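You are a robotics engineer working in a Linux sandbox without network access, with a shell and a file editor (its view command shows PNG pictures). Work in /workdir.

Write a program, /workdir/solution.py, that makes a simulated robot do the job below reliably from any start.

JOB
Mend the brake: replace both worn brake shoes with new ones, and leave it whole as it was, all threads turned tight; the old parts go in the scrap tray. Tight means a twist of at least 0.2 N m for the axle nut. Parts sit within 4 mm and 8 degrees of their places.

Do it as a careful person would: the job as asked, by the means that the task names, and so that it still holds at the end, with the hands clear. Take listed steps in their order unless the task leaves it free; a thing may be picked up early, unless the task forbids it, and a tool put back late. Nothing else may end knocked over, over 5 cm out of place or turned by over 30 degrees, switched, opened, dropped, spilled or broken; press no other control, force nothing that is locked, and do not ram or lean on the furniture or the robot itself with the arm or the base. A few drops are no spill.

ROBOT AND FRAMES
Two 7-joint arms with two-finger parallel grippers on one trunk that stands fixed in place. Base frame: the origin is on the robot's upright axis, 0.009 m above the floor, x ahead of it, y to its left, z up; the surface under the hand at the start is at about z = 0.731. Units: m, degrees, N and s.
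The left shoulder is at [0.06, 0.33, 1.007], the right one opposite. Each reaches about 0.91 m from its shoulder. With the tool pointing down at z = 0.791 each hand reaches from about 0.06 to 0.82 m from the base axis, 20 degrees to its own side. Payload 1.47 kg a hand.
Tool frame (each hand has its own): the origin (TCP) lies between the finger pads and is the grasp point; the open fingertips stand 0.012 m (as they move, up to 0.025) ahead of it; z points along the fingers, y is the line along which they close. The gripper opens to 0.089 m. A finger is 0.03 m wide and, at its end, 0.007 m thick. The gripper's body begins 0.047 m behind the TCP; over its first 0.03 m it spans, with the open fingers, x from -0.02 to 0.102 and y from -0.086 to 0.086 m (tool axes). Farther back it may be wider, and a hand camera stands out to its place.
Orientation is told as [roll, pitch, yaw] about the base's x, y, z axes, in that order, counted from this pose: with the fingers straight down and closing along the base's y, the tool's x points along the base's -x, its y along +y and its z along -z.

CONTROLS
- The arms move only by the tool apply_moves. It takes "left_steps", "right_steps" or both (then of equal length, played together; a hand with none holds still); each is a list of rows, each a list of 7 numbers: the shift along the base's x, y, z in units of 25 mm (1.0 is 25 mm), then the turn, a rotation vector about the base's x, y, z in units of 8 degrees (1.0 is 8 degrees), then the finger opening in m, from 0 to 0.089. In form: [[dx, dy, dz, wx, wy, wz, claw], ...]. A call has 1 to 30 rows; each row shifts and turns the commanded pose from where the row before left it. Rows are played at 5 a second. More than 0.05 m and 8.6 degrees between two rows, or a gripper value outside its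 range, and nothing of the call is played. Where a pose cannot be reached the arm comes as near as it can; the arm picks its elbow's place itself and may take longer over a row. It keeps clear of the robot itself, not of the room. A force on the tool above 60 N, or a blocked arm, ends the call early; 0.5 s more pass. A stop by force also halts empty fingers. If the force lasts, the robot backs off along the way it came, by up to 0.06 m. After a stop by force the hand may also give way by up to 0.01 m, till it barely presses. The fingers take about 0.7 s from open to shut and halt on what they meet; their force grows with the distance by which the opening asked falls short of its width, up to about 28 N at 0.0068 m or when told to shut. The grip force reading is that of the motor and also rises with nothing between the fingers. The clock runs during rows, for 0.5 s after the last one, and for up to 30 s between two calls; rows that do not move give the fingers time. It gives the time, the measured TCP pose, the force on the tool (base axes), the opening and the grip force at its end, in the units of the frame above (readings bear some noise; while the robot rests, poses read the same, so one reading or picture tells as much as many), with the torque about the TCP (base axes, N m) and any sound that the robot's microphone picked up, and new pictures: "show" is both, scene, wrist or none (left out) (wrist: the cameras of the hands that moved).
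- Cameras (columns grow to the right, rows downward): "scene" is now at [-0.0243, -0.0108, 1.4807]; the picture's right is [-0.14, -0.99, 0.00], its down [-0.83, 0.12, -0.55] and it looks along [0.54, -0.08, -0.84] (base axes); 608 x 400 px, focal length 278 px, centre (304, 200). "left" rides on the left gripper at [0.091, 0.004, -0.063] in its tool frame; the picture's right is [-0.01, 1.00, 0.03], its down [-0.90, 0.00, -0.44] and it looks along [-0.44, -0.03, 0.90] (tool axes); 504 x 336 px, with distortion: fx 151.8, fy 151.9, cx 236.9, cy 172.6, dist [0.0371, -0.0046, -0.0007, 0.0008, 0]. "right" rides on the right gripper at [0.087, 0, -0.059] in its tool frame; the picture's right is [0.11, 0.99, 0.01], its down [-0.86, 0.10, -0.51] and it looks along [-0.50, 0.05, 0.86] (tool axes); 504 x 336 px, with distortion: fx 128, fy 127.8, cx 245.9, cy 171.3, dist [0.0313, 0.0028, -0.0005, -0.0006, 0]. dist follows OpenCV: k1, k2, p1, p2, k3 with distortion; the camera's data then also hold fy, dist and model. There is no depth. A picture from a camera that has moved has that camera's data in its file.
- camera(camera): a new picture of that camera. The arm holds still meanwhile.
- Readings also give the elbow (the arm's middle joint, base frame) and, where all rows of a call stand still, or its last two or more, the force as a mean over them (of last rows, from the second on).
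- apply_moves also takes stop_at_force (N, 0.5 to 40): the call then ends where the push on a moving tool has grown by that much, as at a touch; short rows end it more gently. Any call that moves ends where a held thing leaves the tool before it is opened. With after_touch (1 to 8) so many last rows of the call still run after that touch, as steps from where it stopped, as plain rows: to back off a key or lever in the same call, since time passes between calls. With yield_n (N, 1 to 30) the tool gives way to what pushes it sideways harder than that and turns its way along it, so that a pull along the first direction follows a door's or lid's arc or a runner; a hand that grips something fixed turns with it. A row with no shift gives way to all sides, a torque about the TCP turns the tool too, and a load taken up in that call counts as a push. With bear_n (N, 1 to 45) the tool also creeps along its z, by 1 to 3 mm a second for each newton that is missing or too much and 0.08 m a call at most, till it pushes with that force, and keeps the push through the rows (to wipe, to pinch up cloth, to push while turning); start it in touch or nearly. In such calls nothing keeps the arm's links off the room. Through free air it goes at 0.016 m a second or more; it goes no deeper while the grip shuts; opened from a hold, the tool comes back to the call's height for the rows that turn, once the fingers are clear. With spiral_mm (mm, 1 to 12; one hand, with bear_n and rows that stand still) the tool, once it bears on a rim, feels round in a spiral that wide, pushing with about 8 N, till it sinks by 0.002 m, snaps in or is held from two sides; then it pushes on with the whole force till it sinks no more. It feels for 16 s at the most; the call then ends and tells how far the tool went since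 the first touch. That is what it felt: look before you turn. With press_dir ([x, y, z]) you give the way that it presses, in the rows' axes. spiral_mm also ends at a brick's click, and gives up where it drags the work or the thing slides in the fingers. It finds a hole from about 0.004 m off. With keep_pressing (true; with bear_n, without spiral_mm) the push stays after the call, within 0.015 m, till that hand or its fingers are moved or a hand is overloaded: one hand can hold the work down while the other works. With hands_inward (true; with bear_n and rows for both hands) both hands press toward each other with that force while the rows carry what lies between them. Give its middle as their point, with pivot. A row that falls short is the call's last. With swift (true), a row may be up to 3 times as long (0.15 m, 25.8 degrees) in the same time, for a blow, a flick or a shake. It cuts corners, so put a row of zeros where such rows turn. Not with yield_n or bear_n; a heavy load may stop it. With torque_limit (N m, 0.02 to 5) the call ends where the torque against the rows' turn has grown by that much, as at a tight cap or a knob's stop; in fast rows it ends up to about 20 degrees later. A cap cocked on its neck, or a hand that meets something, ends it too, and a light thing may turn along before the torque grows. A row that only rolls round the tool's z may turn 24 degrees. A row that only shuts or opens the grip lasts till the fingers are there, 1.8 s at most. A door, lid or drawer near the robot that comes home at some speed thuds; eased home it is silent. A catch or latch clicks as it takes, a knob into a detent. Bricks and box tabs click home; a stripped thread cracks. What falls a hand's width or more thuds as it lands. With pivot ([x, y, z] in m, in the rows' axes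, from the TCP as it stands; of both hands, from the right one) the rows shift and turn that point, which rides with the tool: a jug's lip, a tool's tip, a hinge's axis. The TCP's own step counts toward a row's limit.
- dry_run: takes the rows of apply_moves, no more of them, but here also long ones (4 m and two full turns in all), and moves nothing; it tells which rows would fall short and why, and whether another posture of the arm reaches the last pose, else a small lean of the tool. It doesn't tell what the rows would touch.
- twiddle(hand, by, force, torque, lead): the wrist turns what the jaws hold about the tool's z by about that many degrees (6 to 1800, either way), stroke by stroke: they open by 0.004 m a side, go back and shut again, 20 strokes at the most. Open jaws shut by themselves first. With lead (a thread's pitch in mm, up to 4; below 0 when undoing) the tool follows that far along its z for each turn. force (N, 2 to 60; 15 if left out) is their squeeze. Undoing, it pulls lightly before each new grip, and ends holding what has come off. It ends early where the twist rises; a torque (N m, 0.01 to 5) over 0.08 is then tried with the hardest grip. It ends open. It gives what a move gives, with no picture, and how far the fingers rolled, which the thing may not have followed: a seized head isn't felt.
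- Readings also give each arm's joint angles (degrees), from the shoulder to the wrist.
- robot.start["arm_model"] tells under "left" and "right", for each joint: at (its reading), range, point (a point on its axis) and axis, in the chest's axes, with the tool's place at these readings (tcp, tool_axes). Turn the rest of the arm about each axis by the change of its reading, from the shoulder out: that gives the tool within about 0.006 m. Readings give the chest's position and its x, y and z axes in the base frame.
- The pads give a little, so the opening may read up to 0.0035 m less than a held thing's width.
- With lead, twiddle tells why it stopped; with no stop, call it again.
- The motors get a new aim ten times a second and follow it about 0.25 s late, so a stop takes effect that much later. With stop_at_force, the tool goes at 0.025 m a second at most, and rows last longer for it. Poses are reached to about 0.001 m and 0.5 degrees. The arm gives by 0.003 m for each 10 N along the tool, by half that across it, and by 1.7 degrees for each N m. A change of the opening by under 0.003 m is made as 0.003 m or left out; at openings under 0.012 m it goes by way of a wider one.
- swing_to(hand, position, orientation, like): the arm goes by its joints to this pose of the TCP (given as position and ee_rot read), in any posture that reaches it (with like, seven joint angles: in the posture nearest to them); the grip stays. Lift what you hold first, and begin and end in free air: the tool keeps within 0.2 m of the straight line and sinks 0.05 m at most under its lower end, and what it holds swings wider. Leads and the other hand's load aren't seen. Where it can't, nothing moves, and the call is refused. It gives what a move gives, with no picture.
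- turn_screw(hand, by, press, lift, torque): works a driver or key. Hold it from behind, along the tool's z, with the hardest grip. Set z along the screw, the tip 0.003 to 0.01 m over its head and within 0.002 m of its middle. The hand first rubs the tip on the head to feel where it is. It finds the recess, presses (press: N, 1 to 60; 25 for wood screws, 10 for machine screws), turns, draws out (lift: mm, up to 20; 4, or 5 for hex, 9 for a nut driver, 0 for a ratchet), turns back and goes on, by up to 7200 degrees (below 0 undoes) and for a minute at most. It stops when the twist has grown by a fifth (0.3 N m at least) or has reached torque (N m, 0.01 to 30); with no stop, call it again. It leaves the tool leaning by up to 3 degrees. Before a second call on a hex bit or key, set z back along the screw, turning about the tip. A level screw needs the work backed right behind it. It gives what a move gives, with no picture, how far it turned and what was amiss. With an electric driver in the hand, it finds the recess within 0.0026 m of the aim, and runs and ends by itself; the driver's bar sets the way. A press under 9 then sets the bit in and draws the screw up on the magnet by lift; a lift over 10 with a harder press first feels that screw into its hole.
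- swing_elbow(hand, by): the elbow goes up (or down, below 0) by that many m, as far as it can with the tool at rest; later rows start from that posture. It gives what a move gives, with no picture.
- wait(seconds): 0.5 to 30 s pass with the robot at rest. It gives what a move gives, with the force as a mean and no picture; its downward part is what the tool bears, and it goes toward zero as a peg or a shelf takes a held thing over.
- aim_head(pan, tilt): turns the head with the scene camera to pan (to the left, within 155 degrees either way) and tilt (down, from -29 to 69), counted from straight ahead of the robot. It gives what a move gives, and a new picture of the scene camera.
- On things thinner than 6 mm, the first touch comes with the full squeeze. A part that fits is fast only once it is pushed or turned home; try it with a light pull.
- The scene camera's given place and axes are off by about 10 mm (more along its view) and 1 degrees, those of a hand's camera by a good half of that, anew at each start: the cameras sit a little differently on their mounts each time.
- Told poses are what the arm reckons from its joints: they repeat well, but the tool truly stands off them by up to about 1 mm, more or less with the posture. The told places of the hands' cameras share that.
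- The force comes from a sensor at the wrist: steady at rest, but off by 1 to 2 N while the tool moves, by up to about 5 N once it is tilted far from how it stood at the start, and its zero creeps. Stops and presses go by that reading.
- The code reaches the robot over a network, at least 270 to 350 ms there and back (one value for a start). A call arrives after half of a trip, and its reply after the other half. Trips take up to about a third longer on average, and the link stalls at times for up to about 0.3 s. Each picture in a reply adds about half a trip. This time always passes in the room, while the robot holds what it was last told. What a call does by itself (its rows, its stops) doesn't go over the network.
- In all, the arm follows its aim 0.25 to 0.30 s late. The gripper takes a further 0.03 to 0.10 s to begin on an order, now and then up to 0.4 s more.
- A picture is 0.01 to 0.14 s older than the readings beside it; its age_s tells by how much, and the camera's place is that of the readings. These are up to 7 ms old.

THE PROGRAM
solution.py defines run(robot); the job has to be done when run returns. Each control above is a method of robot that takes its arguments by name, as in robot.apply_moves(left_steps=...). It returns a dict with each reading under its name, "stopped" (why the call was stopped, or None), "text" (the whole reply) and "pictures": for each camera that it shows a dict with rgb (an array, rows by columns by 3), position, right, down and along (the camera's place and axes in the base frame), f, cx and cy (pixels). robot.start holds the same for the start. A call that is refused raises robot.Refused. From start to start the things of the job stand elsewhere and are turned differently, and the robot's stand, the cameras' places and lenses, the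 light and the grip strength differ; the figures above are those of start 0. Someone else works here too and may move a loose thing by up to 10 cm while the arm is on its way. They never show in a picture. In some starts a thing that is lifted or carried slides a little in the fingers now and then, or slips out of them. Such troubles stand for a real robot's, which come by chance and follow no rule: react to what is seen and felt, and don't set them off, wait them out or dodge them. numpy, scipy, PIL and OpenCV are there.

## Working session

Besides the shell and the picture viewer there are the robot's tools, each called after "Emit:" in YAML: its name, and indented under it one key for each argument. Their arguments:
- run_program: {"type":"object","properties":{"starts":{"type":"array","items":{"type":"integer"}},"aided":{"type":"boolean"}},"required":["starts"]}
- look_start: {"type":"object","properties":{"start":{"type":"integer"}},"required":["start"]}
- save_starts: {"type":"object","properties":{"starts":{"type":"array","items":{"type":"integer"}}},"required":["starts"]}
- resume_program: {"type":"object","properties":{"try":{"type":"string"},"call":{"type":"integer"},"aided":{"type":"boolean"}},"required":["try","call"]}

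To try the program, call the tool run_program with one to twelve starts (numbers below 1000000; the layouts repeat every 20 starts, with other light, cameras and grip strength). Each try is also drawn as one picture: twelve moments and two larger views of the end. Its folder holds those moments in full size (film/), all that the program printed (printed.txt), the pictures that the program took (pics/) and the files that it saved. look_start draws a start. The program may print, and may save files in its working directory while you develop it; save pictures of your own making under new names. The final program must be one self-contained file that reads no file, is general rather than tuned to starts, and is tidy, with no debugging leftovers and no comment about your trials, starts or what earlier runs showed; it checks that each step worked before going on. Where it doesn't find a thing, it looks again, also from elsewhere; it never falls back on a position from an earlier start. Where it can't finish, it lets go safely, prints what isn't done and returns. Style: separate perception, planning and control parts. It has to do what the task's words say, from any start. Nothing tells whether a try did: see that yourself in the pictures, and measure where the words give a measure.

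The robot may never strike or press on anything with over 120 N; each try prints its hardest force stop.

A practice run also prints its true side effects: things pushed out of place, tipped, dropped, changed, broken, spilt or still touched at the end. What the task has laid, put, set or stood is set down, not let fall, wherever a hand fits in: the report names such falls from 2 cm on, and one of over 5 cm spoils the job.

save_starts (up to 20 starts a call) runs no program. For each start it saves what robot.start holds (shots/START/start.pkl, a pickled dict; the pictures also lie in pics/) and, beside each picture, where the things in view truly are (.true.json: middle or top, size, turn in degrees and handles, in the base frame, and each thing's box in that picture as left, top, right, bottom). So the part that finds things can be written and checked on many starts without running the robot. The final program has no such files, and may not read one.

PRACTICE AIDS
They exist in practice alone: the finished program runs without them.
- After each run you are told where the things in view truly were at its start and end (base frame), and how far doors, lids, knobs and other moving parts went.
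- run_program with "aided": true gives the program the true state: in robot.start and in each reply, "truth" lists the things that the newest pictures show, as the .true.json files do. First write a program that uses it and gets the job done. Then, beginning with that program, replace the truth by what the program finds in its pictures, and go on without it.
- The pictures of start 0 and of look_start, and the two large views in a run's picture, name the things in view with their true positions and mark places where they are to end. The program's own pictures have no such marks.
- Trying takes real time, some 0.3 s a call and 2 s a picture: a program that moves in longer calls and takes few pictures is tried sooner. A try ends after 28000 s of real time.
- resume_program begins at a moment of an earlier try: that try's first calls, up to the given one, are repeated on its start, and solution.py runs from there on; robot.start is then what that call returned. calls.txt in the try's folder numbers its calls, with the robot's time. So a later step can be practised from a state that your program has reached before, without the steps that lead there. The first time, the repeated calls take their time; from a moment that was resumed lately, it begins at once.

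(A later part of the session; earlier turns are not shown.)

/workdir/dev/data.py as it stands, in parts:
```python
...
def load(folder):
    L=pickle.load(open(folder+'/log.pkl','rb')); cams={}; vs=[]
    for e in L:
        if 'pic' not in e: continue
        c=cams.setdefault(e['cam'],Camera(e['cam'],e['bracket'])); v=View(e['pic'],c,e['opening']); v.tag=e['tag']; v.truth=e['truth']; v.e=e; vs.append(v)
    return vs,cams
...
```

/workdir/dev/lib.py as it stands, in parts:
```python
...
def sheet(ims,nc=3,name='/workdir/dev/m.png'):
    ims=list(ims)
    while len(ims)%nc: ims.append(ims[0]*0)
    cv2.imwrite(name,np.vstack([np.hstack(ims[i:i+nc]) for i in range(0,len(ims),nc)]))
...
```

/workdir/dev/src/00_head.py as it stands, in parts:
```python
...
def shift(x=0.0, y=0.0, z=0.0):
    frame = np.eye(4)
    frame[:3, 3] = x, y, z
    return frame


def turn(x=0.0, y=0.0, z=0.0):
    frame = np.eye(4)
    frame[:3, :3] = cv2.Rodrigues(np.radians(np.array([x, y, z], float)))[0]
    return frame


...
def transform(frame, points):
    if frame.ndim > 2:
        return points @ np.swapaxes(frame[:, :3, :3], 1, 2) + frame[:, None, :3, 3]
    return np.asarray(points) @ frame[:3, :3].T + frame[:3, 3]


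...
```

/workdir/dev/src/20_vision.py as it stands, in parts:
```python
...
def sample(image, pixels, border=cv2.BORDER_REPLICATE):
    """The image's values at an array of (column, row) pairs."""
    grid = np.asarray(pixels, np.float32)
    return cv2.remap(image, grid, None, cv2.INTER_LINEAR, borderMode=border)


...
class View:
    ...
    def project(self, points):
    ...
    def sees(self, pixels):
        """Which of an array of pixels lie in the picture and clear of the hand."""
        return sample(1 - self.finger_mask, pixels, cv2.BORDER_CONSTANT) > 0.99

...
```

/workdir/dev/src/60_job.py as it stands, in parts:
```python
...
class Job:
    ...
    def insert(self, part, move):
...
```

```bash
cd /workdir/dev; cat > v11.py <<'EOF'
from data import *
ims=[]
for s in (82,89,90,92):
    vs,cams=load('/workdir/runs/039_start%d'%s)
    t=[t for v in vs for t in v.truth if t['name']=='brake leaflet'][0]; c=np.array(t['centre'])
    F=shift(*c)@turn(z=t['yaw'])@turn(x=72)
    g=np.stack(np.meshgrid(np.linspace(-0.24,0.24,800),np.linspace(0.16,-0.16,533)),-1); P=transform(F,np.insert(g,2,0,2))
    def q(v):
        px=v.project(P[::20,::20]); return v.sees(px).mean()**4*np.abs(np.linalg.det(np.stack([np.gradient(px,axis=0),np.gradient(px,axis=1)],-1))).mean()
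    v=max(vs,key=q); ims.append(sample(v.image,v.project(P))[:,:,::-1].astype('u1'))
sheet(ims,2)
EOF
python v11.py
```

```text
(no output)
```

View /workdir/dev/m.png

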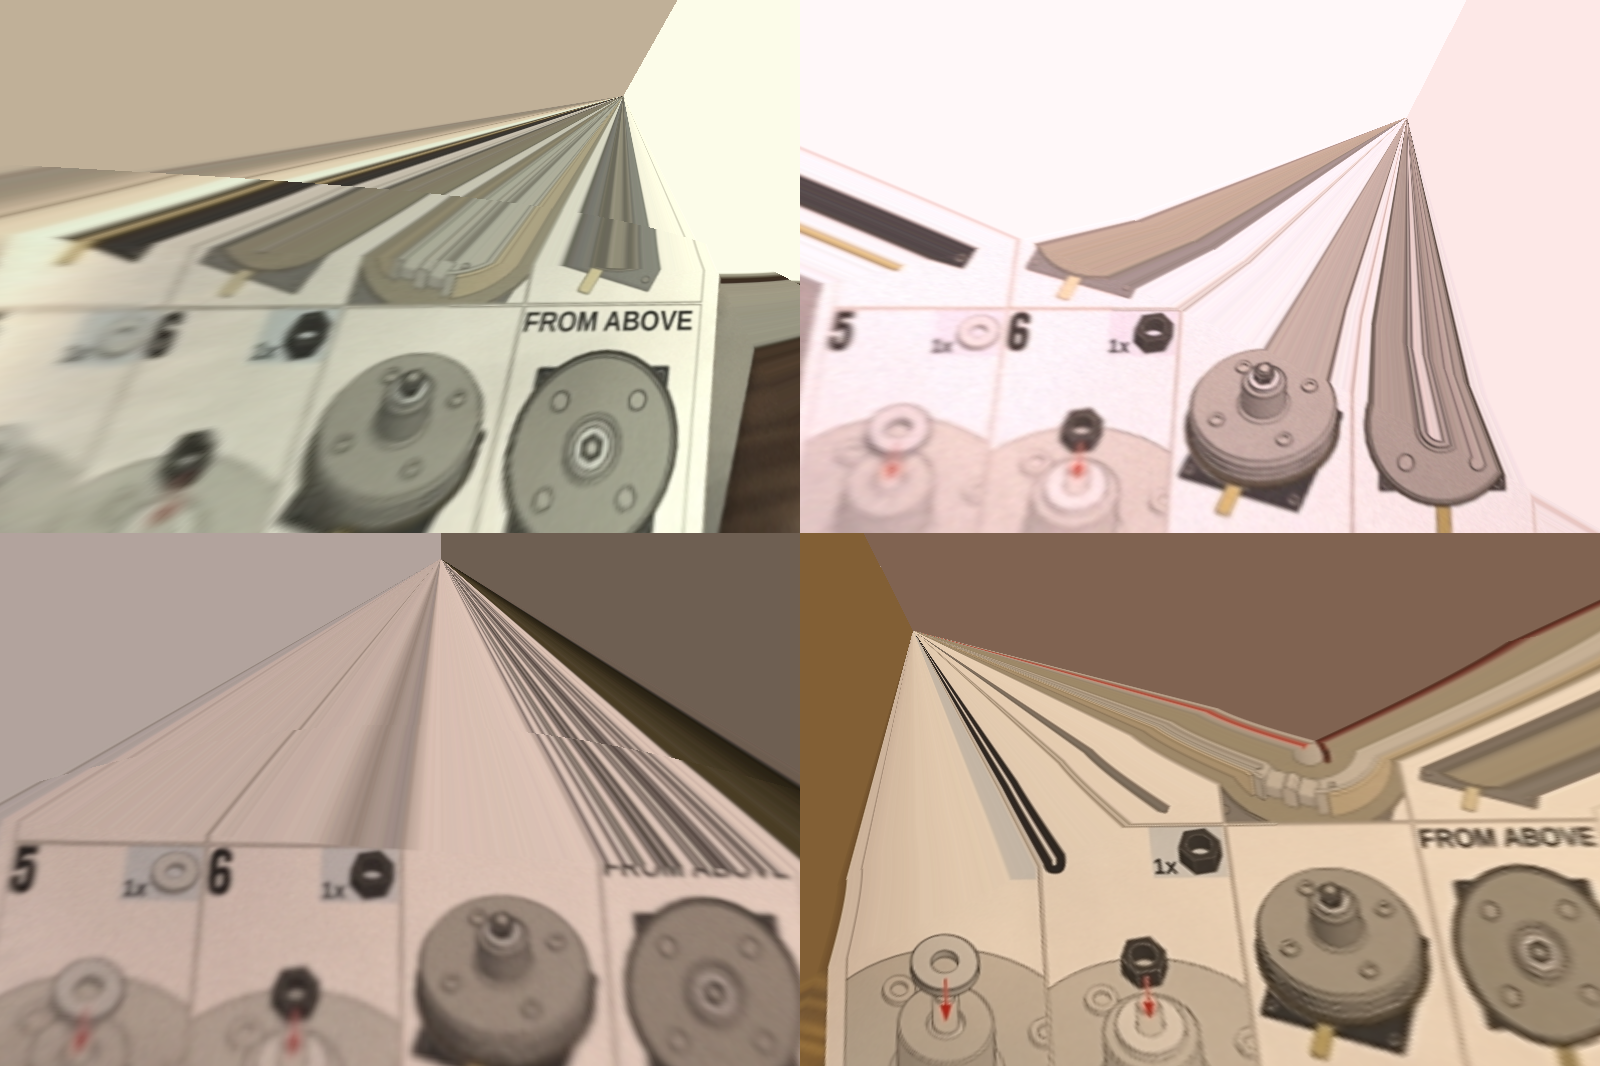

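```bash
cd /workdir; wc -l dev/src/*.py; cat dev/src/00_head.py dev/src/10_shapes.py dev/src/20_vision.py
```

```text
    85 dev/src/00_head.py
   229 dev/src/10_shapes.py
   427 dev/src/20_vision.py
   426 dev/src/30_scene.py
   392 dev/src/40_planning.py
   165 dev/src/50_control.py
   373 dev/src/60_job.py
  2097 total
"""Replace both shoes of a drum brake.

The brake is opened (nut, washer, drum, spring), the worn shoes are laid in the scrap tray, the new
ones are fitted, and the brake is closed again in the reverse order and its nut is turned tight.

Parts of this file: frames, shapes, perception, planning, control, and the job itself.
Lengths are in metres and angles in degrees; only the drawings of the shapes are in millimetres.
"""
import itertools
from contextlib import suppress
from dataclasses import dataclass, field, replace
from functools import cached_property

import cv2
import numpy as np
from numpy.linalg import inv, norm
from scipy.ndimage import maximum_filter
from scipy.spatial import cKDTree
from scipy.spatial.transform import Rotation

MM = 0.001
UP = np.array([0.0, 0.0, 1.0])


class Trouble(Exception):
    """A step of the job cannot be done."""


class Setback(Exception):
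    """A part has slipped, was missed or is not where it was; the step can be tried again."""


# ======================================================================================
# Frames (4 x 4 matrices)
# ======================================================================================

def shift(x=0.0, y=0.0, z=0.0):
    frame = np.eye(4)
    frame[:3, 3] = x, y, z
    return frame


def turn(x=0.0, y=0.0, z=0.0):
    frame = np.eye(4)
    frame[:3, :3] = cv2.Rodrigues(np.radians(np.array([x, y, z], float)))[0]
    return frame


def nudge(step):
    """A small motion: three shifts in millimetres and a rotation vector in degrees."""
    return shift(*np.asarray(step[:3]) * MM) @ turn(*step[3:6])


def transform(frame, points):
    if frame.ndim > 2:
        return points @ np.swapaxes(frame[:, :3, :3], 1, 2) + frame[:, None, :3, 3]
    return np.asarray(points) @ frame[:3, :3].T + frame[:3, 3]


def bearing(vector):
    return np.degrees(np.arctan2(vector[..., 1], vector[..., 0]))


def about(point, motion):
    return shift(*point) @ motion @ shift(*-np.asarray(point))


def at_height(pose, z):
    pose = pose.copy()
    pose[..., 2, 3] = z
    return pose


def rotation_between(start, end):
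    """The rotation vector, in base axes, that takes one frame's axes to the other's."""
    return Rotation.from_matrix(end[:3, :3] @ start[:3, :3].T).as_rotvec(degrees=True)


def distance(one, other):
    return float(norm(one[:3, 3] - other[:3, 3]))


DOWN = turn(x=180)  # the tool pointing down, its camera on the +x side


# ======================================================================================
# Shapes: every part is drawn as a set of upright prisms
# ======================================================================================

def arc(radius, start=0, end=360, centre=(0, 0)):
    angles = np.radians(np.linspace(start, end, int(abs(end - start) / 6) + 1))
    points = np.c_[np.cos(angles), np.sin(angles)] * radius + centre
    return points[:-1] if abs(end - start) == 360 else points


def disc(radius, x=0, y=0):
    return arc(radius, centre=(x, y))


def band(inner, outer, start, end):
    return np.r_[arc(outer, start, end), arc(inner, end, start)]


def box(x0, x1, y0, y1):
    return np.array([(x0, y0), (x1, y0), (x1, y1), (x0, y1)], float)


def bar(start, end, width):
    start, end = np.array(start, float), np.array(end, float)
    side = np.array([start[1] - end[1], end[0] - start[0]]) * width / 2 / norm(end - start)
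    return np.array([start - side, end - side, end + side, start + side])


def thinned(points, spacing):
    return points[np.unique(np.rint(points / spacing), axis=0, return_index=True)[1]]


@dataclass
class Prism:
    outline: np.ndarray
    foot: float
    top: float
    hole: np.ndarray = None
    marked: bool = False  # it shows by its colour even where it lies flush with its neighbours
    drawn: bool = True    # False: it only hides what is behind it

    @property
    def loops(self):
        return [self.outline] if self.hole is None else [self.outline, self.hole[::-1]]

    def raised(self, by):
        return replace(self, foot=self.foot + by, top=self.top + by)

    def mirrored(self):
        hole = None if self.hole is None else self.hole[::-1] * (-1, 1)
        return replace(self, outline=self.outline[::-1] * (-1, 1), hole=hole)


class Shape:
    """A solid that can tell which points it fills and which edges it shows to an eye."""

    CELL = 0.25
    SKIN = 0.45

    def __init__(self, prisms, spacing=1.5):
        self.prisms, self.spacing = prisms, spacing
        corners = np.vstack([p.outline for p in prisms])
        self.low = np.r_[corners.min(0), min(p.foot for p in prisms)] - 1
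        self.high = np.r_[corners.max(0), max(p.top for p in prisms)] + 1
        self.cells = ((self.high - self.low) / self.CELL).astype(int) + 1
        self.cover = np.zeros(self.cells[:2], np.uint32)
        self.span = np.zeros(self.cells[2], np.uint32)
        heights = self.low[2] + np.arange(self.cells[2]) * self.CELL
        for bit, prism in enumerate(prisms):
            mask = np.zeros(self.cells[:2], np.uint8)
            loops = [np.rint((loop - self.low[:2])[:, ::-1] / self.CELL).astype(np.int32) for loop in prism.loops]
            self.cover[cv2.fillPoly(mask, loops, 1) > 0] |= np.uint32(1 << bit)
            self.span[(heights >= prism.foot) & (heights <= prism.top)] |= np.uint32(1 << bit)
        self.walls = [(prism, loop) for prism in prisms if prism.drawn for loop in prism.loops]
        self.rims = np.concatenate([self._rim(prism, loop, up) for prism, loop in self.walls for up in (-1, 1)])
        self.middle = (self.low + self.high) / 2 * MM
        self.radius = float(norm(corners * MM - self.middle[:2], axis=1).max())

    def mirrored(self):
        return Shape([prism.mirrored() for prism in self.prisms], self.spacing)

    def fills(self, points):
        """Which of these points (mm) lie inside."""
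        cell = np.clip(((points - self.low) / self.CELL + 0.5).astype(np.int32), 0, self.cells - 1)
        return (self.cover[cell[..., 0], cell[..., 1]] & self.span[cell[..., 2]]) > 0

    @cached_property
    def faces(self):
        """Close-set points (mm) on the feet and the tops of its prisms."""
        return np.concatenate([
            np.insert(self.low[:2] + np.argwhere(self.cover[::6, ::6] >> bit & 1) * 6 * self.CELL, 2, z, 1)
            for bit, prism in enumerate(self.prisms) for z in (prism.foot, prism.top)])

    @cached_property
    def points(self):
        """A few points (mm) on its rims and its foot."""
        return np.r_[thinned(self.rims[:, 0], (8, 8, 4)), thinned(self.faces[self.faces[:, 2] == 0], 16)]

    def _rim(self, prism, loop, up):
        """Rows of (point, tangent, way out) along the upper or lower edge of a wall."""
        sides = np.roll(loop, -1, 0) - loop
        lengths = norm(sides, axis=1)
        starts = np.r_[0, np.cumsum(lengths)]
        count = max(8, round(starts[-1] / self.spacing))
        run = (np.arange(count) + 0.5) * starts[-1] / count
        side = np.searchsorted(starts, run) - 1
        along = np.c_[(sides / lengths[:, None])[side], np.zeros(count)]
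        points = np.c_[loop[side], np.full(count, prism.top if up > 0 else prism.foot)]
        points += along * (run - starts[side])[:, None]
        out = np.cross(along, UP)
        beside, beyond, across = (self.fills(points + self.SKIN * (a * out + b * up * UP))
                                  for a, b in ((1, -1), (-1, 1), (1, 1)))
        way_out = np.where(~across[:, None], out + up * UP, np.where(beside[:, None], -1, 1) * (out - up * UP))
        ridge = ~across & ((~beside & ~beyond) | prism.marked)
        crease = across & (beside != beyond)
        return np.stack([points, along, way_out], 1)[ridge | crease]

    def edges(self, eye):
        """All rims, with the upright corners and outlines that an eye at this place (mm) would see."""
        rows = [self.rims]
        for prism, loop in self.walls:
            along = np.roll(loop, -1, 0) - loop
            out = along[:, ::-1] * (1, -1) / norm(along, axis=1, keepdims=True)
            before = np.roll(out, 1, 0)
            facing = (out * (eye[:2] - loop)).sum(1) > 0
            heights = np.arange(prism.foot + 1, prism.top - 0.9, self.spacing)
            for i in np.flatnonzero((facing != np.roll(facing, 1)) | ((out * before).sum(1) < 0.8)):
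                way_out = (*(out[i] + before[i]) / 2, 0)
                rows.append(np.reshape([((*loop[i], z), UP, way_out) for z in heights], (-1, 3, 3)))
        return np.concatenate(rows)


# The brake's frame: origin on the bench under the axle, y toward the pivot pins. Each loose part has
# its origin on the axle too, at the level of its own foot.
PIN = (12.9, 45.6)
PEG = (27.8, -36.8)
WAIST = 12.0  # the height of the middle of a shoe's rim, and of the spring's bow
SHOE_LEVEL, SPRING_LEVEL, DRUM_LEVEL, WASHER_LEVEL, NUT_LEVEL, AXLE_TOP = 34.0, 41.5, 34.9, 97.4, 102.4, 117.5

STAND = Shape([
    Prism(box(-61, 61, -61, 61), 0, 8),
    Prism(disc(30), 8, 28, drawn=False),
    Prism(disc(75.2), 30, SHOE_LEVEL),
    Prism(box(-6.4, 6.4, -103, -45), 22.5, 26),
    Prism(box(-4, 4, -55, -37), SHOE_LEVEL, 54),
    Prism(disc(4, *PIN), SHOE_LEVEL, 56),
    Prism(disc(4, *PIN), SHOE_LEVEL, 56).mirrored(),
    Prism(disc(4.7, 0, 28), SHOE_LEVEL, 48),
    Prism(disc(12), SHOE_LEVEL, 59),
    Prism(disc(8), 59, 96),
    Prism(disc(5.0), 96, AXLE_TOP)], spacing=2)

DRUM = Shape([
    Prism(disc(69.4), 0, 28.3),
    *(Prism(disc(72.3), z, z + 0.6) for z in (2, 11, 20)),
    Prism(disc(21.7), 28.3, 61, hole=disc(9)),
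    Prism(disc(20.3), 61, 62.5, hole=disc(9)),
    *(Prism(disc(7.7, 35.2 * x, 35.2 * y), 27, 29, marked=True) for x in (-1, 1) for y in (-1, 1))], spacing=2.5)

WASHER = Shape([Prism(disc(15.4), 0, 5, hole=disc(6.7))], spacing=1)

NUT = Shape([Prism(arc(10.7, 30, 390)[::10], 0, 11, hole=disc(5.5))], spacing=1)

CLOSED_BRAKE = Shape([
    *STAND.prisms[:4], STAND.prisms[-1],
    *(prism.raised(DRUM_LEVEL) for prism in DRUM.prisms),
    *(prism.raised(WASHER_LEVEL) for prism in WASHER.prisms),
    Prism(disc(10.5), NUT_LEVEL, AXLE_TOP - 1.5, drawn=False)], spacing=2.5)

SPRING_LEG = [Prism(bar((15.7, -22), PEG, 3), 7.5, 16), Prism(disc(1.8, *PEG), 0, 16)]
SPRING = Shape([Prism(band(26.3, 29.4, -55, 235), 7.5, 16), *SPRING_LEG, *(p.mirrored() for p in SPRING_LEG)])


def shoe_shape(lining):
    return Shape([
        Prism(band(54.6, 58.3, -73, 62), 0, 24),
        Prism(band(58.3, 58.3 + lining, -64, 54), 0, 24, marked=True),
        Prism(band(37, 55, -72, 66), 9.5, 15, hole=disc(2.7, *PEG)),
        Prism(disc(10.7, *PIN), 6, 18.3, hole=disc(4.6, *PIN)),
        Prism(box(4.7, 17.9, -55, -37), 6, 18.3)])


NEW_SHOES, WORN_SHOES = ((shape, shape.mirrored()) for shape in (shoe_shape(3.2), shoe_shape(0.6)))

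TRAY_FLOOR = 4.0
TRAY = Shape([
    Prism(box(-110, 110, -91, 91), 0, 28, hole=box(-107, 107, -88, 88)),
    Prism(box(-109, 109, -90, 90), 0, TRAY_FLOOR, drawn=False)], spacing=4)

# A finger: origin in the middle of its tip's inner edge, y toward its back, z out of the tip.
FINGER = Shape([
    Prism(box(-15, 15, 0, 7.2), -39.3, -2.1),
    Prism(box(-15, 15, 7, 13), -30, -11, drawn=False),
    Prism(box(-18, 18, 3, 30), -45, -30, drawn=False),
    Prism(box(-18, 18, 0, 50), -75, -45, drawn=False)], spacing=1)

PALM = Shape([Prism(box(-21, 21, -55, 55), -60, -47)])


def finger_reach(opening):
    """How far the fingertips stand ahead of the TCP."""
    return float(np.interp(opening, (0, 0.008, 0.018, 0.03, 0.04, 0.05, 0.07, 0.089),
                           (0.025, 0.0257, 0.0258, 0.0256, 0.0247, 0.0234, 0.0192, 0.0125)))


@dataclass(eq=False)
class Body:
    """A shape at a place."""
    shape: Shape
    pose: np.ndarray
    scale: float = 1.0  # one factor, or one for each axis

    @property
    def placing(self):
        """Takes the shape's drawing (mm) to the base frame."""
        return self.pose @ np.diag([*np.ones(3) * self.scale * MM, 1])

    @property
    def middle(self):
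        return transform(self.pose, self.shape.middle * self.scale)

    @property
    def points(self):
        return transform(self.placing, self.shape.points)

    def fills(self, points):
        return self.shape.fills(transform(inv(self.placing), points))


# ======================================================================================
# Perception: pictures, and shapes matched to their edges
# ======================================================================================

class Camera:
    """One of the robot's cameras, with the correction of its told place once that is known."""

    def __init__(self, name, bracket=None, focal=None):
        self.name, self.focal = name, focal
        self.bracket = bracket  # its told place in the tool's frame; None for the head
        self.correction = np.eye(4)


def told_frame(picture):
    frame = shift(*picture["position"])
    frame[:3, :3] = Rotation.from_matrix(np.c_[picture["right"], picture["down"], picture["along"]]).as_matrix()
    return frame


def sample(image, pixels, border=cv2.BORDER_REPLICATE):
    """The image's values at an array of (column, row) pairs."""
    grid = np.asarray(pixels, np.float32)
    return cv2.remap(image, grid, None, cv2.INTER_LINEAR, borderMode=border)


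def blurred(image, sigma):
    return cv2.GaussianBlur(np.ascontiguousarray(image, np.float32), (0, 0), sigma)


def without_specks(mask, size):
    return cv2.morphologyEx(mask.astype(np.uint8), cv2.MORPH_OPEN, np.ones((size, size))) > 0


def edge_tensor(image):
    """The squared colour gradient, and its direction as a complex number of twice the angle."""
    gradient = (cv2.Scharr(image, cv2.CV_32F, 1, 0) + 1j * cv2.Scharr(image, cv2.CV_32F, 0, 1)) / 32
    return (abs(gradient) ** 2).sum(2), (gradient ** 2).sum(2)


class View:
    """A picture with the place and the lens of its camera."""

    ANGLE_WEIGHT = 1.6  # pixels that count as much as half a radian between two edges

    def __init__(self, picture, camera, opening=None):
        self.camera, self.opening = camera, opening
        self.image = picture["rgb"].astype(np.float32)
        self.told = told_frame(picture)
        self.focal = np.array([picture["f"], picture.get("fy", picture["f"])])
        self.centre = np.array([picture["cx"], picture["cy"]])
        self.lens = picture.get("dist", np.zeros(5))
        r2 = np.linspace(0, 6, 121)
        self.field = r2[np.argmax(np.sqrt(r2) * self._bulge(r2))]  # the lens's formula holds up to this radius, squared

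    @property
    def pose(self):
        return self.told @ self.camera.correction

    @cached_property
    def tool(self):
        return self.told @ inv(self.camera.bracket)

    @cached_property
    def fingers(self):
        if self.opening is None:
< truncated lines 389-453 >
...s.T
        return np.c_[pixels, self.ANGLE_WEIGHT * (x * x - y * y), self.ANGLE_WEIGHT * 2 * x * y]

    def nearest_edges(self, pixels, normals, tolerance):
        """For each expected edge point the likeliest one in the picture, and the belief in it."""
        places, strength, tree = self.edgels
        keys = self._key(pixels, normals)
        index = tree.query(np.c_[keys, np.zeros(len(keys))])[1]
        miss = tree.data[index, :4] - keys
        across = (miss[:, :2] * normals).sum(1)
        otherwise = (miss ** 2).sum(1) - across ** 2
        belief = strength[index] / (1 + (across / tolerance) ** 2 + otherwise / (2 + tolerance ** 2)) ** 2
        return places[index], belief


RAY_STEPS = np.r_[np.arange(0, 8, 0.6), np.arange(8, 60, 2.0), np.arange(60, 260, 4.0)] * MM


def hidden(points, eye, bodies):
    """Which points one of these bodies hides from the eye."""
    rays = (eye - points) / norm(eye - points, axis=1, keepdims=True)
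    result = np.zeros(len(points), bool)
    for body in bodies:
        size = norm((body.shape.high - body.shape.low) * body.scale) / 2 * MM
        near = ~result & (norm(np.cross(body.middle - points, rays), axis=1) < size)
        into = inv(body.placing)
        starts, ways = transform(into, points[near]), rays[near] @ into[:3, :3].T
        result[near] = body.shape.fills(starts[:, None] + ways[:, None] * RAY_STEPS[:, None]).any(1)
    return result


class Outline:
    """The edges of a body that one view should show."""

    def __init__(self, view, body, others=()):
        self.view, self.body = view, body
        eye = view.pose[:3, 3]
        edges = body.shape.edges(transform(inv(body.placing), eye))
        edges = edges[view.shows(view.project(transform(body.placing, edges[:, 0])))]
        outside = transform(body.placing, edges[:, 0] + Shape.SKIN * edges[:, 2])
        covered = hidden(outside, eye, dict.fromkeys([body, *others]))
        if body.shape is not FINGER and len(edges):
            covered |= sample(view.finger_mask, view.project(outside)[None])[0] > 0
        self.points, self.tangents, self.ways_out = edges[~covered].transpose(1, 0, 2)

    def pixels(self):
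        return self.view.project(transform(self.body.placing, self.points))

    def match(self, tolerance):
        pixels = self.pixels()
        along = self.view.project(transform(self.body.placing, self.points + 0.1 * self.tangents)) - pixels
        length = norm(along, axis=1) + 1e-9
        self.normals = along[:, ::-1] * (1, -1) / length[:, None]
        self.extent = np.minimum(length * 10 * self.body.shape.spacing, 2)
        self.targets, self.belief = self.view.nearest_edges(pixels, self.normals, tolerance)

    def errors(self):
        return ((self.pixels() - self.targets) * self.normals).sum(1) * np.sqrt(self.belief * self.extent)


def outlines(body, views, others=()):
    return [Outline(view, body, others) for view in views]


def agreement(expected):
    """The share of these outlines that the pictures bear out."""
    for outline in expected:
        outline.match(1.2)
    return sum(o.belief @ o.extent for o in expected) / (sum(o.extent.sum() for o in expected) + 5)


def clarity(expected):
    """Like agreement, but a body that is mostly hidden, or borne out only along one direction, counts for little."""
    def variety(weights):
        one_way = sum(abs(w @ (o.normals @ (1, 1j)) ** 2) for w, o in zip(weights, expected))
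        return 1 - one_way / (sum(map(np.sum, weights)) + 1e-6)

    share = agreement(expected)
    share *= variety([o.belief * o.extent for o in expected]) ** 0.5 / variety([o.extent for o in expected]) ** 0.25
    shown = np.mean([len(o.points) / len(o.body.shape.rims) for o in expected])
    return share * np.interp(shown, (0.1, 0.35), (0.5, 1))


def adjust(outlines_of, arrange, spread, tolerances=(4, 2, 1)):
    """Find the numbers for which arrange(numbers) lays the outlines on the pictures' edges.

    spread tells how far from zero each number is expected to be.
    """
    spread = np.asarray(spread, float)
    numbers = np.zeros(len(spread))
    arrange(numbers)
    for tolerance in tolerances:
        expected = outlines_of()
        for _ in range(8):
            for outline in expected:
                outline.match(tolerance)
            errors = np.concatenate([o.errors() for o in expected])
            slopes = []
            for probe in np.eye(len(spread)) * 0.01:
                arrange((numbers + probe) * spread)
                slopes.append((np.concatenate([o.errors() for o in expected]) - errors) / 0.01)
            slopes = np.array(slopes)
            doubt = (1 + tolerance / 2) ** 2
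            step = np.linalg.solve(slopes @ slopes.T + doubt * np.eye(len(spread)), -slopes @ errors - doubt * numbers)
            numbers += step
            arrange(numbers * spread)
            if abs(step @ slopes).max(initial=0) < 0.03 * tolerance:
                break
    return numbers * spread


def search(body, attitudes, views, reach, cell, count=3):
    """The likeliest poses of a body among these attitudes, each shifted by up to reach in x and y.

    The pictures are flattened onto the levels of the body's edges, where a shift of the body is a
    plain shift of its outline. All attitudes stand at about the same place.
    """
    trials = [replace(body, pose=pose) for pose in attitudes]
    centre = np.mean([trial.middle[:2] for trial in trials], 0)
    steps = int(reach / cell)
    half = steps + int((body.shape.radius * np.max(body.scale) + 0.015
                        + max(norm(trial.middle[:2] - centre) for trial in trials)) / cell)
    ground = centre + np.stack(np.meshgrid(*[np.arange(-half, half + 1)] * 2), -1) * cell
    size = 2 * steps + 1
    layers = {}

    def layer(view, level):
        if (view, level) not in layers:
            pixels = view.project(np.insert(ground, 2, level * cell, 2))
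            seen, flat = view.sees(pixels), blurred(sample(view.image, pixels), 0.6)
            power, direction = edge_tensor(flat)
            lines = seen * direction / (power + (0.05 * (flat.mean(2) + 60)) ** 2)
            layers[view, level] = [blurred(part, 0.7) for part in (lines.real, lines.imag, seen)]
        return layers[view, level]

    best, which = np.full((size, size), -1, np.float32), np.zeros((size, size), int)
    for number, trial in enumerate(trials):
        score, weight = np.zeros((2, size, size), np.float32)
        for view in views:
            rims = body.shape.rims[::max(1, round(1.5 * cell / MM / body.shape.spacing))]
            outside = transform(trial.placing, rims[:, 0] + Shape.SKIN * rims[:, 2])
            overhead = np.r_[centre, view.pose[2, 3]]
            rims = rims[~hidden(outside, view.pose[:3, 3] if reach < 0.06 else overhead, [trial])]
            points, tangents = transform(trial.placing, rims[:, 0]), rims[:, 1] @ trial.pose[:3, :3].T
            corners = np.rint(np.c_[points[:, :2] - centre, points[:, 2]] / cell).astype(int)
            for (i, j, level), (x, y, _) in zip((corners + (half - steps, half - steps, 0)).tolist(), tangents.tolist()):
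                cosine, sine, seen = (part[j:j + size, i:i + size] for part in layer(view, level))
                score += (y * y - x * x) * cosine - 2 * x * y * sine
                weight += seen + 0.2
        score /= weight + 1
        which[score > best] = number
        best = np.maximum(best, score)
    poses = []
    for _ in range(count):
        j, i = np.unravel_index(best.argmax(), best.shape)
        poses.append(shift((i - steps) * cell, (j - steps) * cell) @ attitudes[which[j, i]])
        cv2.circle(best, (int(i), int(j)), 5, -1, -1)
    return poses


def directions(spacing, first=0, last=180):
    """Tilts from the upright, between two bounds, and their bearings: evenly spread, so many degrees apart."""
    return [(lean, heading) for lean in np.arange(first, last + 1, spacing)
            for heading in np.linspace(0, 360, int(360 / spacing * np.sin(np.radians(lean))) + 1, endpoint=False)]


def squared(vectors):
    """The products of each vector's components with one another."""
    return (vectors[..., :, None] * vectors[..., None, :]).reshape(-1, 9)


class EdgeField:
    """Tells for each cell of a block of space how well several views bear out an edge of an unknown thing there."""

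    WAYS = np.array([(turn(z=heading) @ turn(y=lean))[:3, 2] for lean, heading in directions(18, last=90)], np.float32)

    def __init__(self, views, known, low, high, cell):
        self.low, self.cell = low, cell
        grid = np.stack(np.meshgrid(*map(np.arange, low, high, [cell] * 3), indexing="ij"), -1)
        self.size, points = np.array(grid.shape[:3]), grid.reshape(len(grid), -1, 3)
        tensor, count = 0, 1.0
        for view in views:
            pixels = view.project(points)
            axes = np.stack([view.project(points + MM * axis) - pixels for axis in np.eye(3)], -2) @ (1, 1j)
            axes = (axes / norm(axes, axis=-1, keepdims=True)).astype(np.complex64)
            lines = sample(self._strange_lines(view, known), pixels, cv2.BORDER_CONSTANT).view(np.complex64)
            tensor -= (lines.conj().reshape(-1, 1) * squared(axes)).real
            count += view.sees(pixels)
        self.tensor = tensor / np.float32(count).reshape(-1, 1)

    @staticmethod
    def _strange_lines(view, known):
        """A picture's edges as pairs (cosine, sine) of twice their angle, less those of the known bodies."""
        smooth = blurred(view.image, 0.6)
        power, direction = edge_tensor(smooth)
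        strange = 1 - view.finger_mask
        for body in known:
            for pixel in np.rint(Outline(view, body, known).pixels()).astype(int).tolist():
                cv2.circle(strange, pixel, 1, 0, -1)
        lines = strange * direction / (power + (0.05 * (smooth.mean(2) + 60)) ** 2)
        lines = np.dstack([lines.real, lines.imag])
        return blurred(lines, 0.8) - 0.7 * blurred(lines, 5)

    @cached_property
    def marks(self):
        """The cells along the clearest edges, and the edges' directions there."""
        cells = np.argpartition(norm(self.tensor, axis=1), -40000)[-40000:]
        support = self.tensor[cells] @ squared(self.WAYS).T
        strength = np.zeros(self.size)
        strength.flat[cells] = support.max(1)
        crest = strength * (strength > 0.8 * maximum_filter(strength, 3))
        clearest = np.argsort(crest.flat[cells])[-2000:]
        return cells[clearest], self.WAYS[support[clearest].argmax(1)]

    def _place(self, body, edges):
        """The best shift of a body that stands about the origin: its score, and the shifted pose."""
        marks, ways = self.marks
        steps = np.rint(transform(body.placing, edges[:, 0]) / self.cell).astype(int)
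        offsets, tangents = steps @ (self.size[1] * self.size[2], self.size[2], 1), edges[:, 1] @ body.pose[:3, :3].T
        edge, mark = np.nonzero(abs(np.float32(tangents[::2]) @ ways.T) > 0.92)
        cells, votes = np.unique((marks[mark] - offsets[::2][edge]) % len(self.tensor), return_counts=True)
        votes *= cells % self.size[2] + steps[:, 2].min() >= 0
        cells = np.r_[0, cells[np.argsort(votes)[-25:]]]
        support = self.tensor[(cells[:, None] + offsets) % len(self.tensor)]
        scores = support.reshape(len(cells), -1) @ squared(tangents).ravel() / len(edges)
        middle = self.low + self.cell * np.array(np.unravel_index(cells[scores.argmax()], self.size))
        return scores.max(), shift(*middle) @ body.pose

    def search(self, body, tilts, yaws):
        """A pose of a body for each of these tilts with each of these turns about the upright, the likeliest first."""
        found = []
        for tilt in tilts:
            trial = Body(body.shape, tilt @ shift(*-body.shape.middle * body.scale), body.scale)
            edges = body.shape.edges(transform(inv(trial.placing), UP))
            edges = edges[~hidden(transform(trial.placing, edges[:, 0] + Shape.SKIN * edges[:, 2]), UP, [trial])]
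            edges = edges[::len(edges) // 90 + 1]
            found += [self._place(replace(trial, pose=turn(z=yaw) @ trial.pose), edges) for yaw in yaws]
        return [pose for _, pose in sorted(found, key=lambda entry: -entry[0])]


def spun(body, pose, yaws):
    """A pose turned by each of these angles about the upright through the body's middle."""
    middle = replace(body, pose=pose).middle
    return [about(middle, turn(z=yaw)) @ pose for yaw in yaws]


def refine(body, views, others, spread, tolerances=(4, 2, 1)):
    """Move a body onto its edges in the views, about its middle. Returns the agreement.

    spread: the expected shifts (mm) along its axes and turns about them.
    """
    middle = shift(*body.shape.middle * body.scale)
    start = body.pose @ middle

    def arrange(numbers):
        body.pose = start @ nudge(numbers) @ inv(middle)

    adjust(lambda: outlines(body, views, others), arrange, spread, tolerances)
    return agreement(outlines(body, views, others))


def best_fit(body, poses, views, others, spread, tolerances=(2, 1)):
    """The best that comes of refining a body from each of these poses: its agreement and its pose."""
    trials = [replace(body, pose=pose) for pose in poses]
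    others = [other for other in others if other is not body]
    scores = [refine(trial, views, others, spread, tolerances) for trial in trials]
    return max(scores), trials[np.argmax(scores)].pose


def round_fit(body, poses, views, others, spread, tolerances):
    """The same for a round body, which is then also tried turned along its arcs: they give the fit no hold."""
    score, pose = best_fit(body, poses, views, others, spread, tolerances)
    turned = best_fit(body, [pose @ turn(z=angle) for angle in (-12, -6, 6, 12)], views, others, spread)
    return turned if turned[0] > 1.15 * score else (score, pose)


def finger_outlines(views):
    return [Outline(view, finger, view.fingers) for view in views for finger in view.fingers]


def align_with_fingers(camera, views):
    """Correct a hand camera's place so that the dark fingers lie where its pictures show them."""
    camera.correction = np.eye(4)
    offsets = np.array(list(itertools.product(range(-12, 13), range(-12, 13), range(-18, 19, 3)))) * MM
    score = np.zeros(len(offsets))
    for outline in finger_outlines(views):
        view, light = outline.view, np.log(outline.view.image.mean(2) + 15)
        outside, inside = (transform(outline.body.placing, (outline.points + side * outline.ways_out)[::4])
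                           - (offsets @ view.told[:3, :3].T)[:, None] for side in (1, -1))
        score += np.clip(sample(light, view.project(outside)) - sample(light, view.project(inside)), -1, 1).sum(1)
    coarse = shift(*offsets[score.argmax()])

    def arrange(numbers):
        camera.correction = coarse @ nudge(numbers)

    adjust(lambda: finger_outlines(views), arrange, [2, 2, 4, 0.5, 0.5, 0.7], (2, 1))
```

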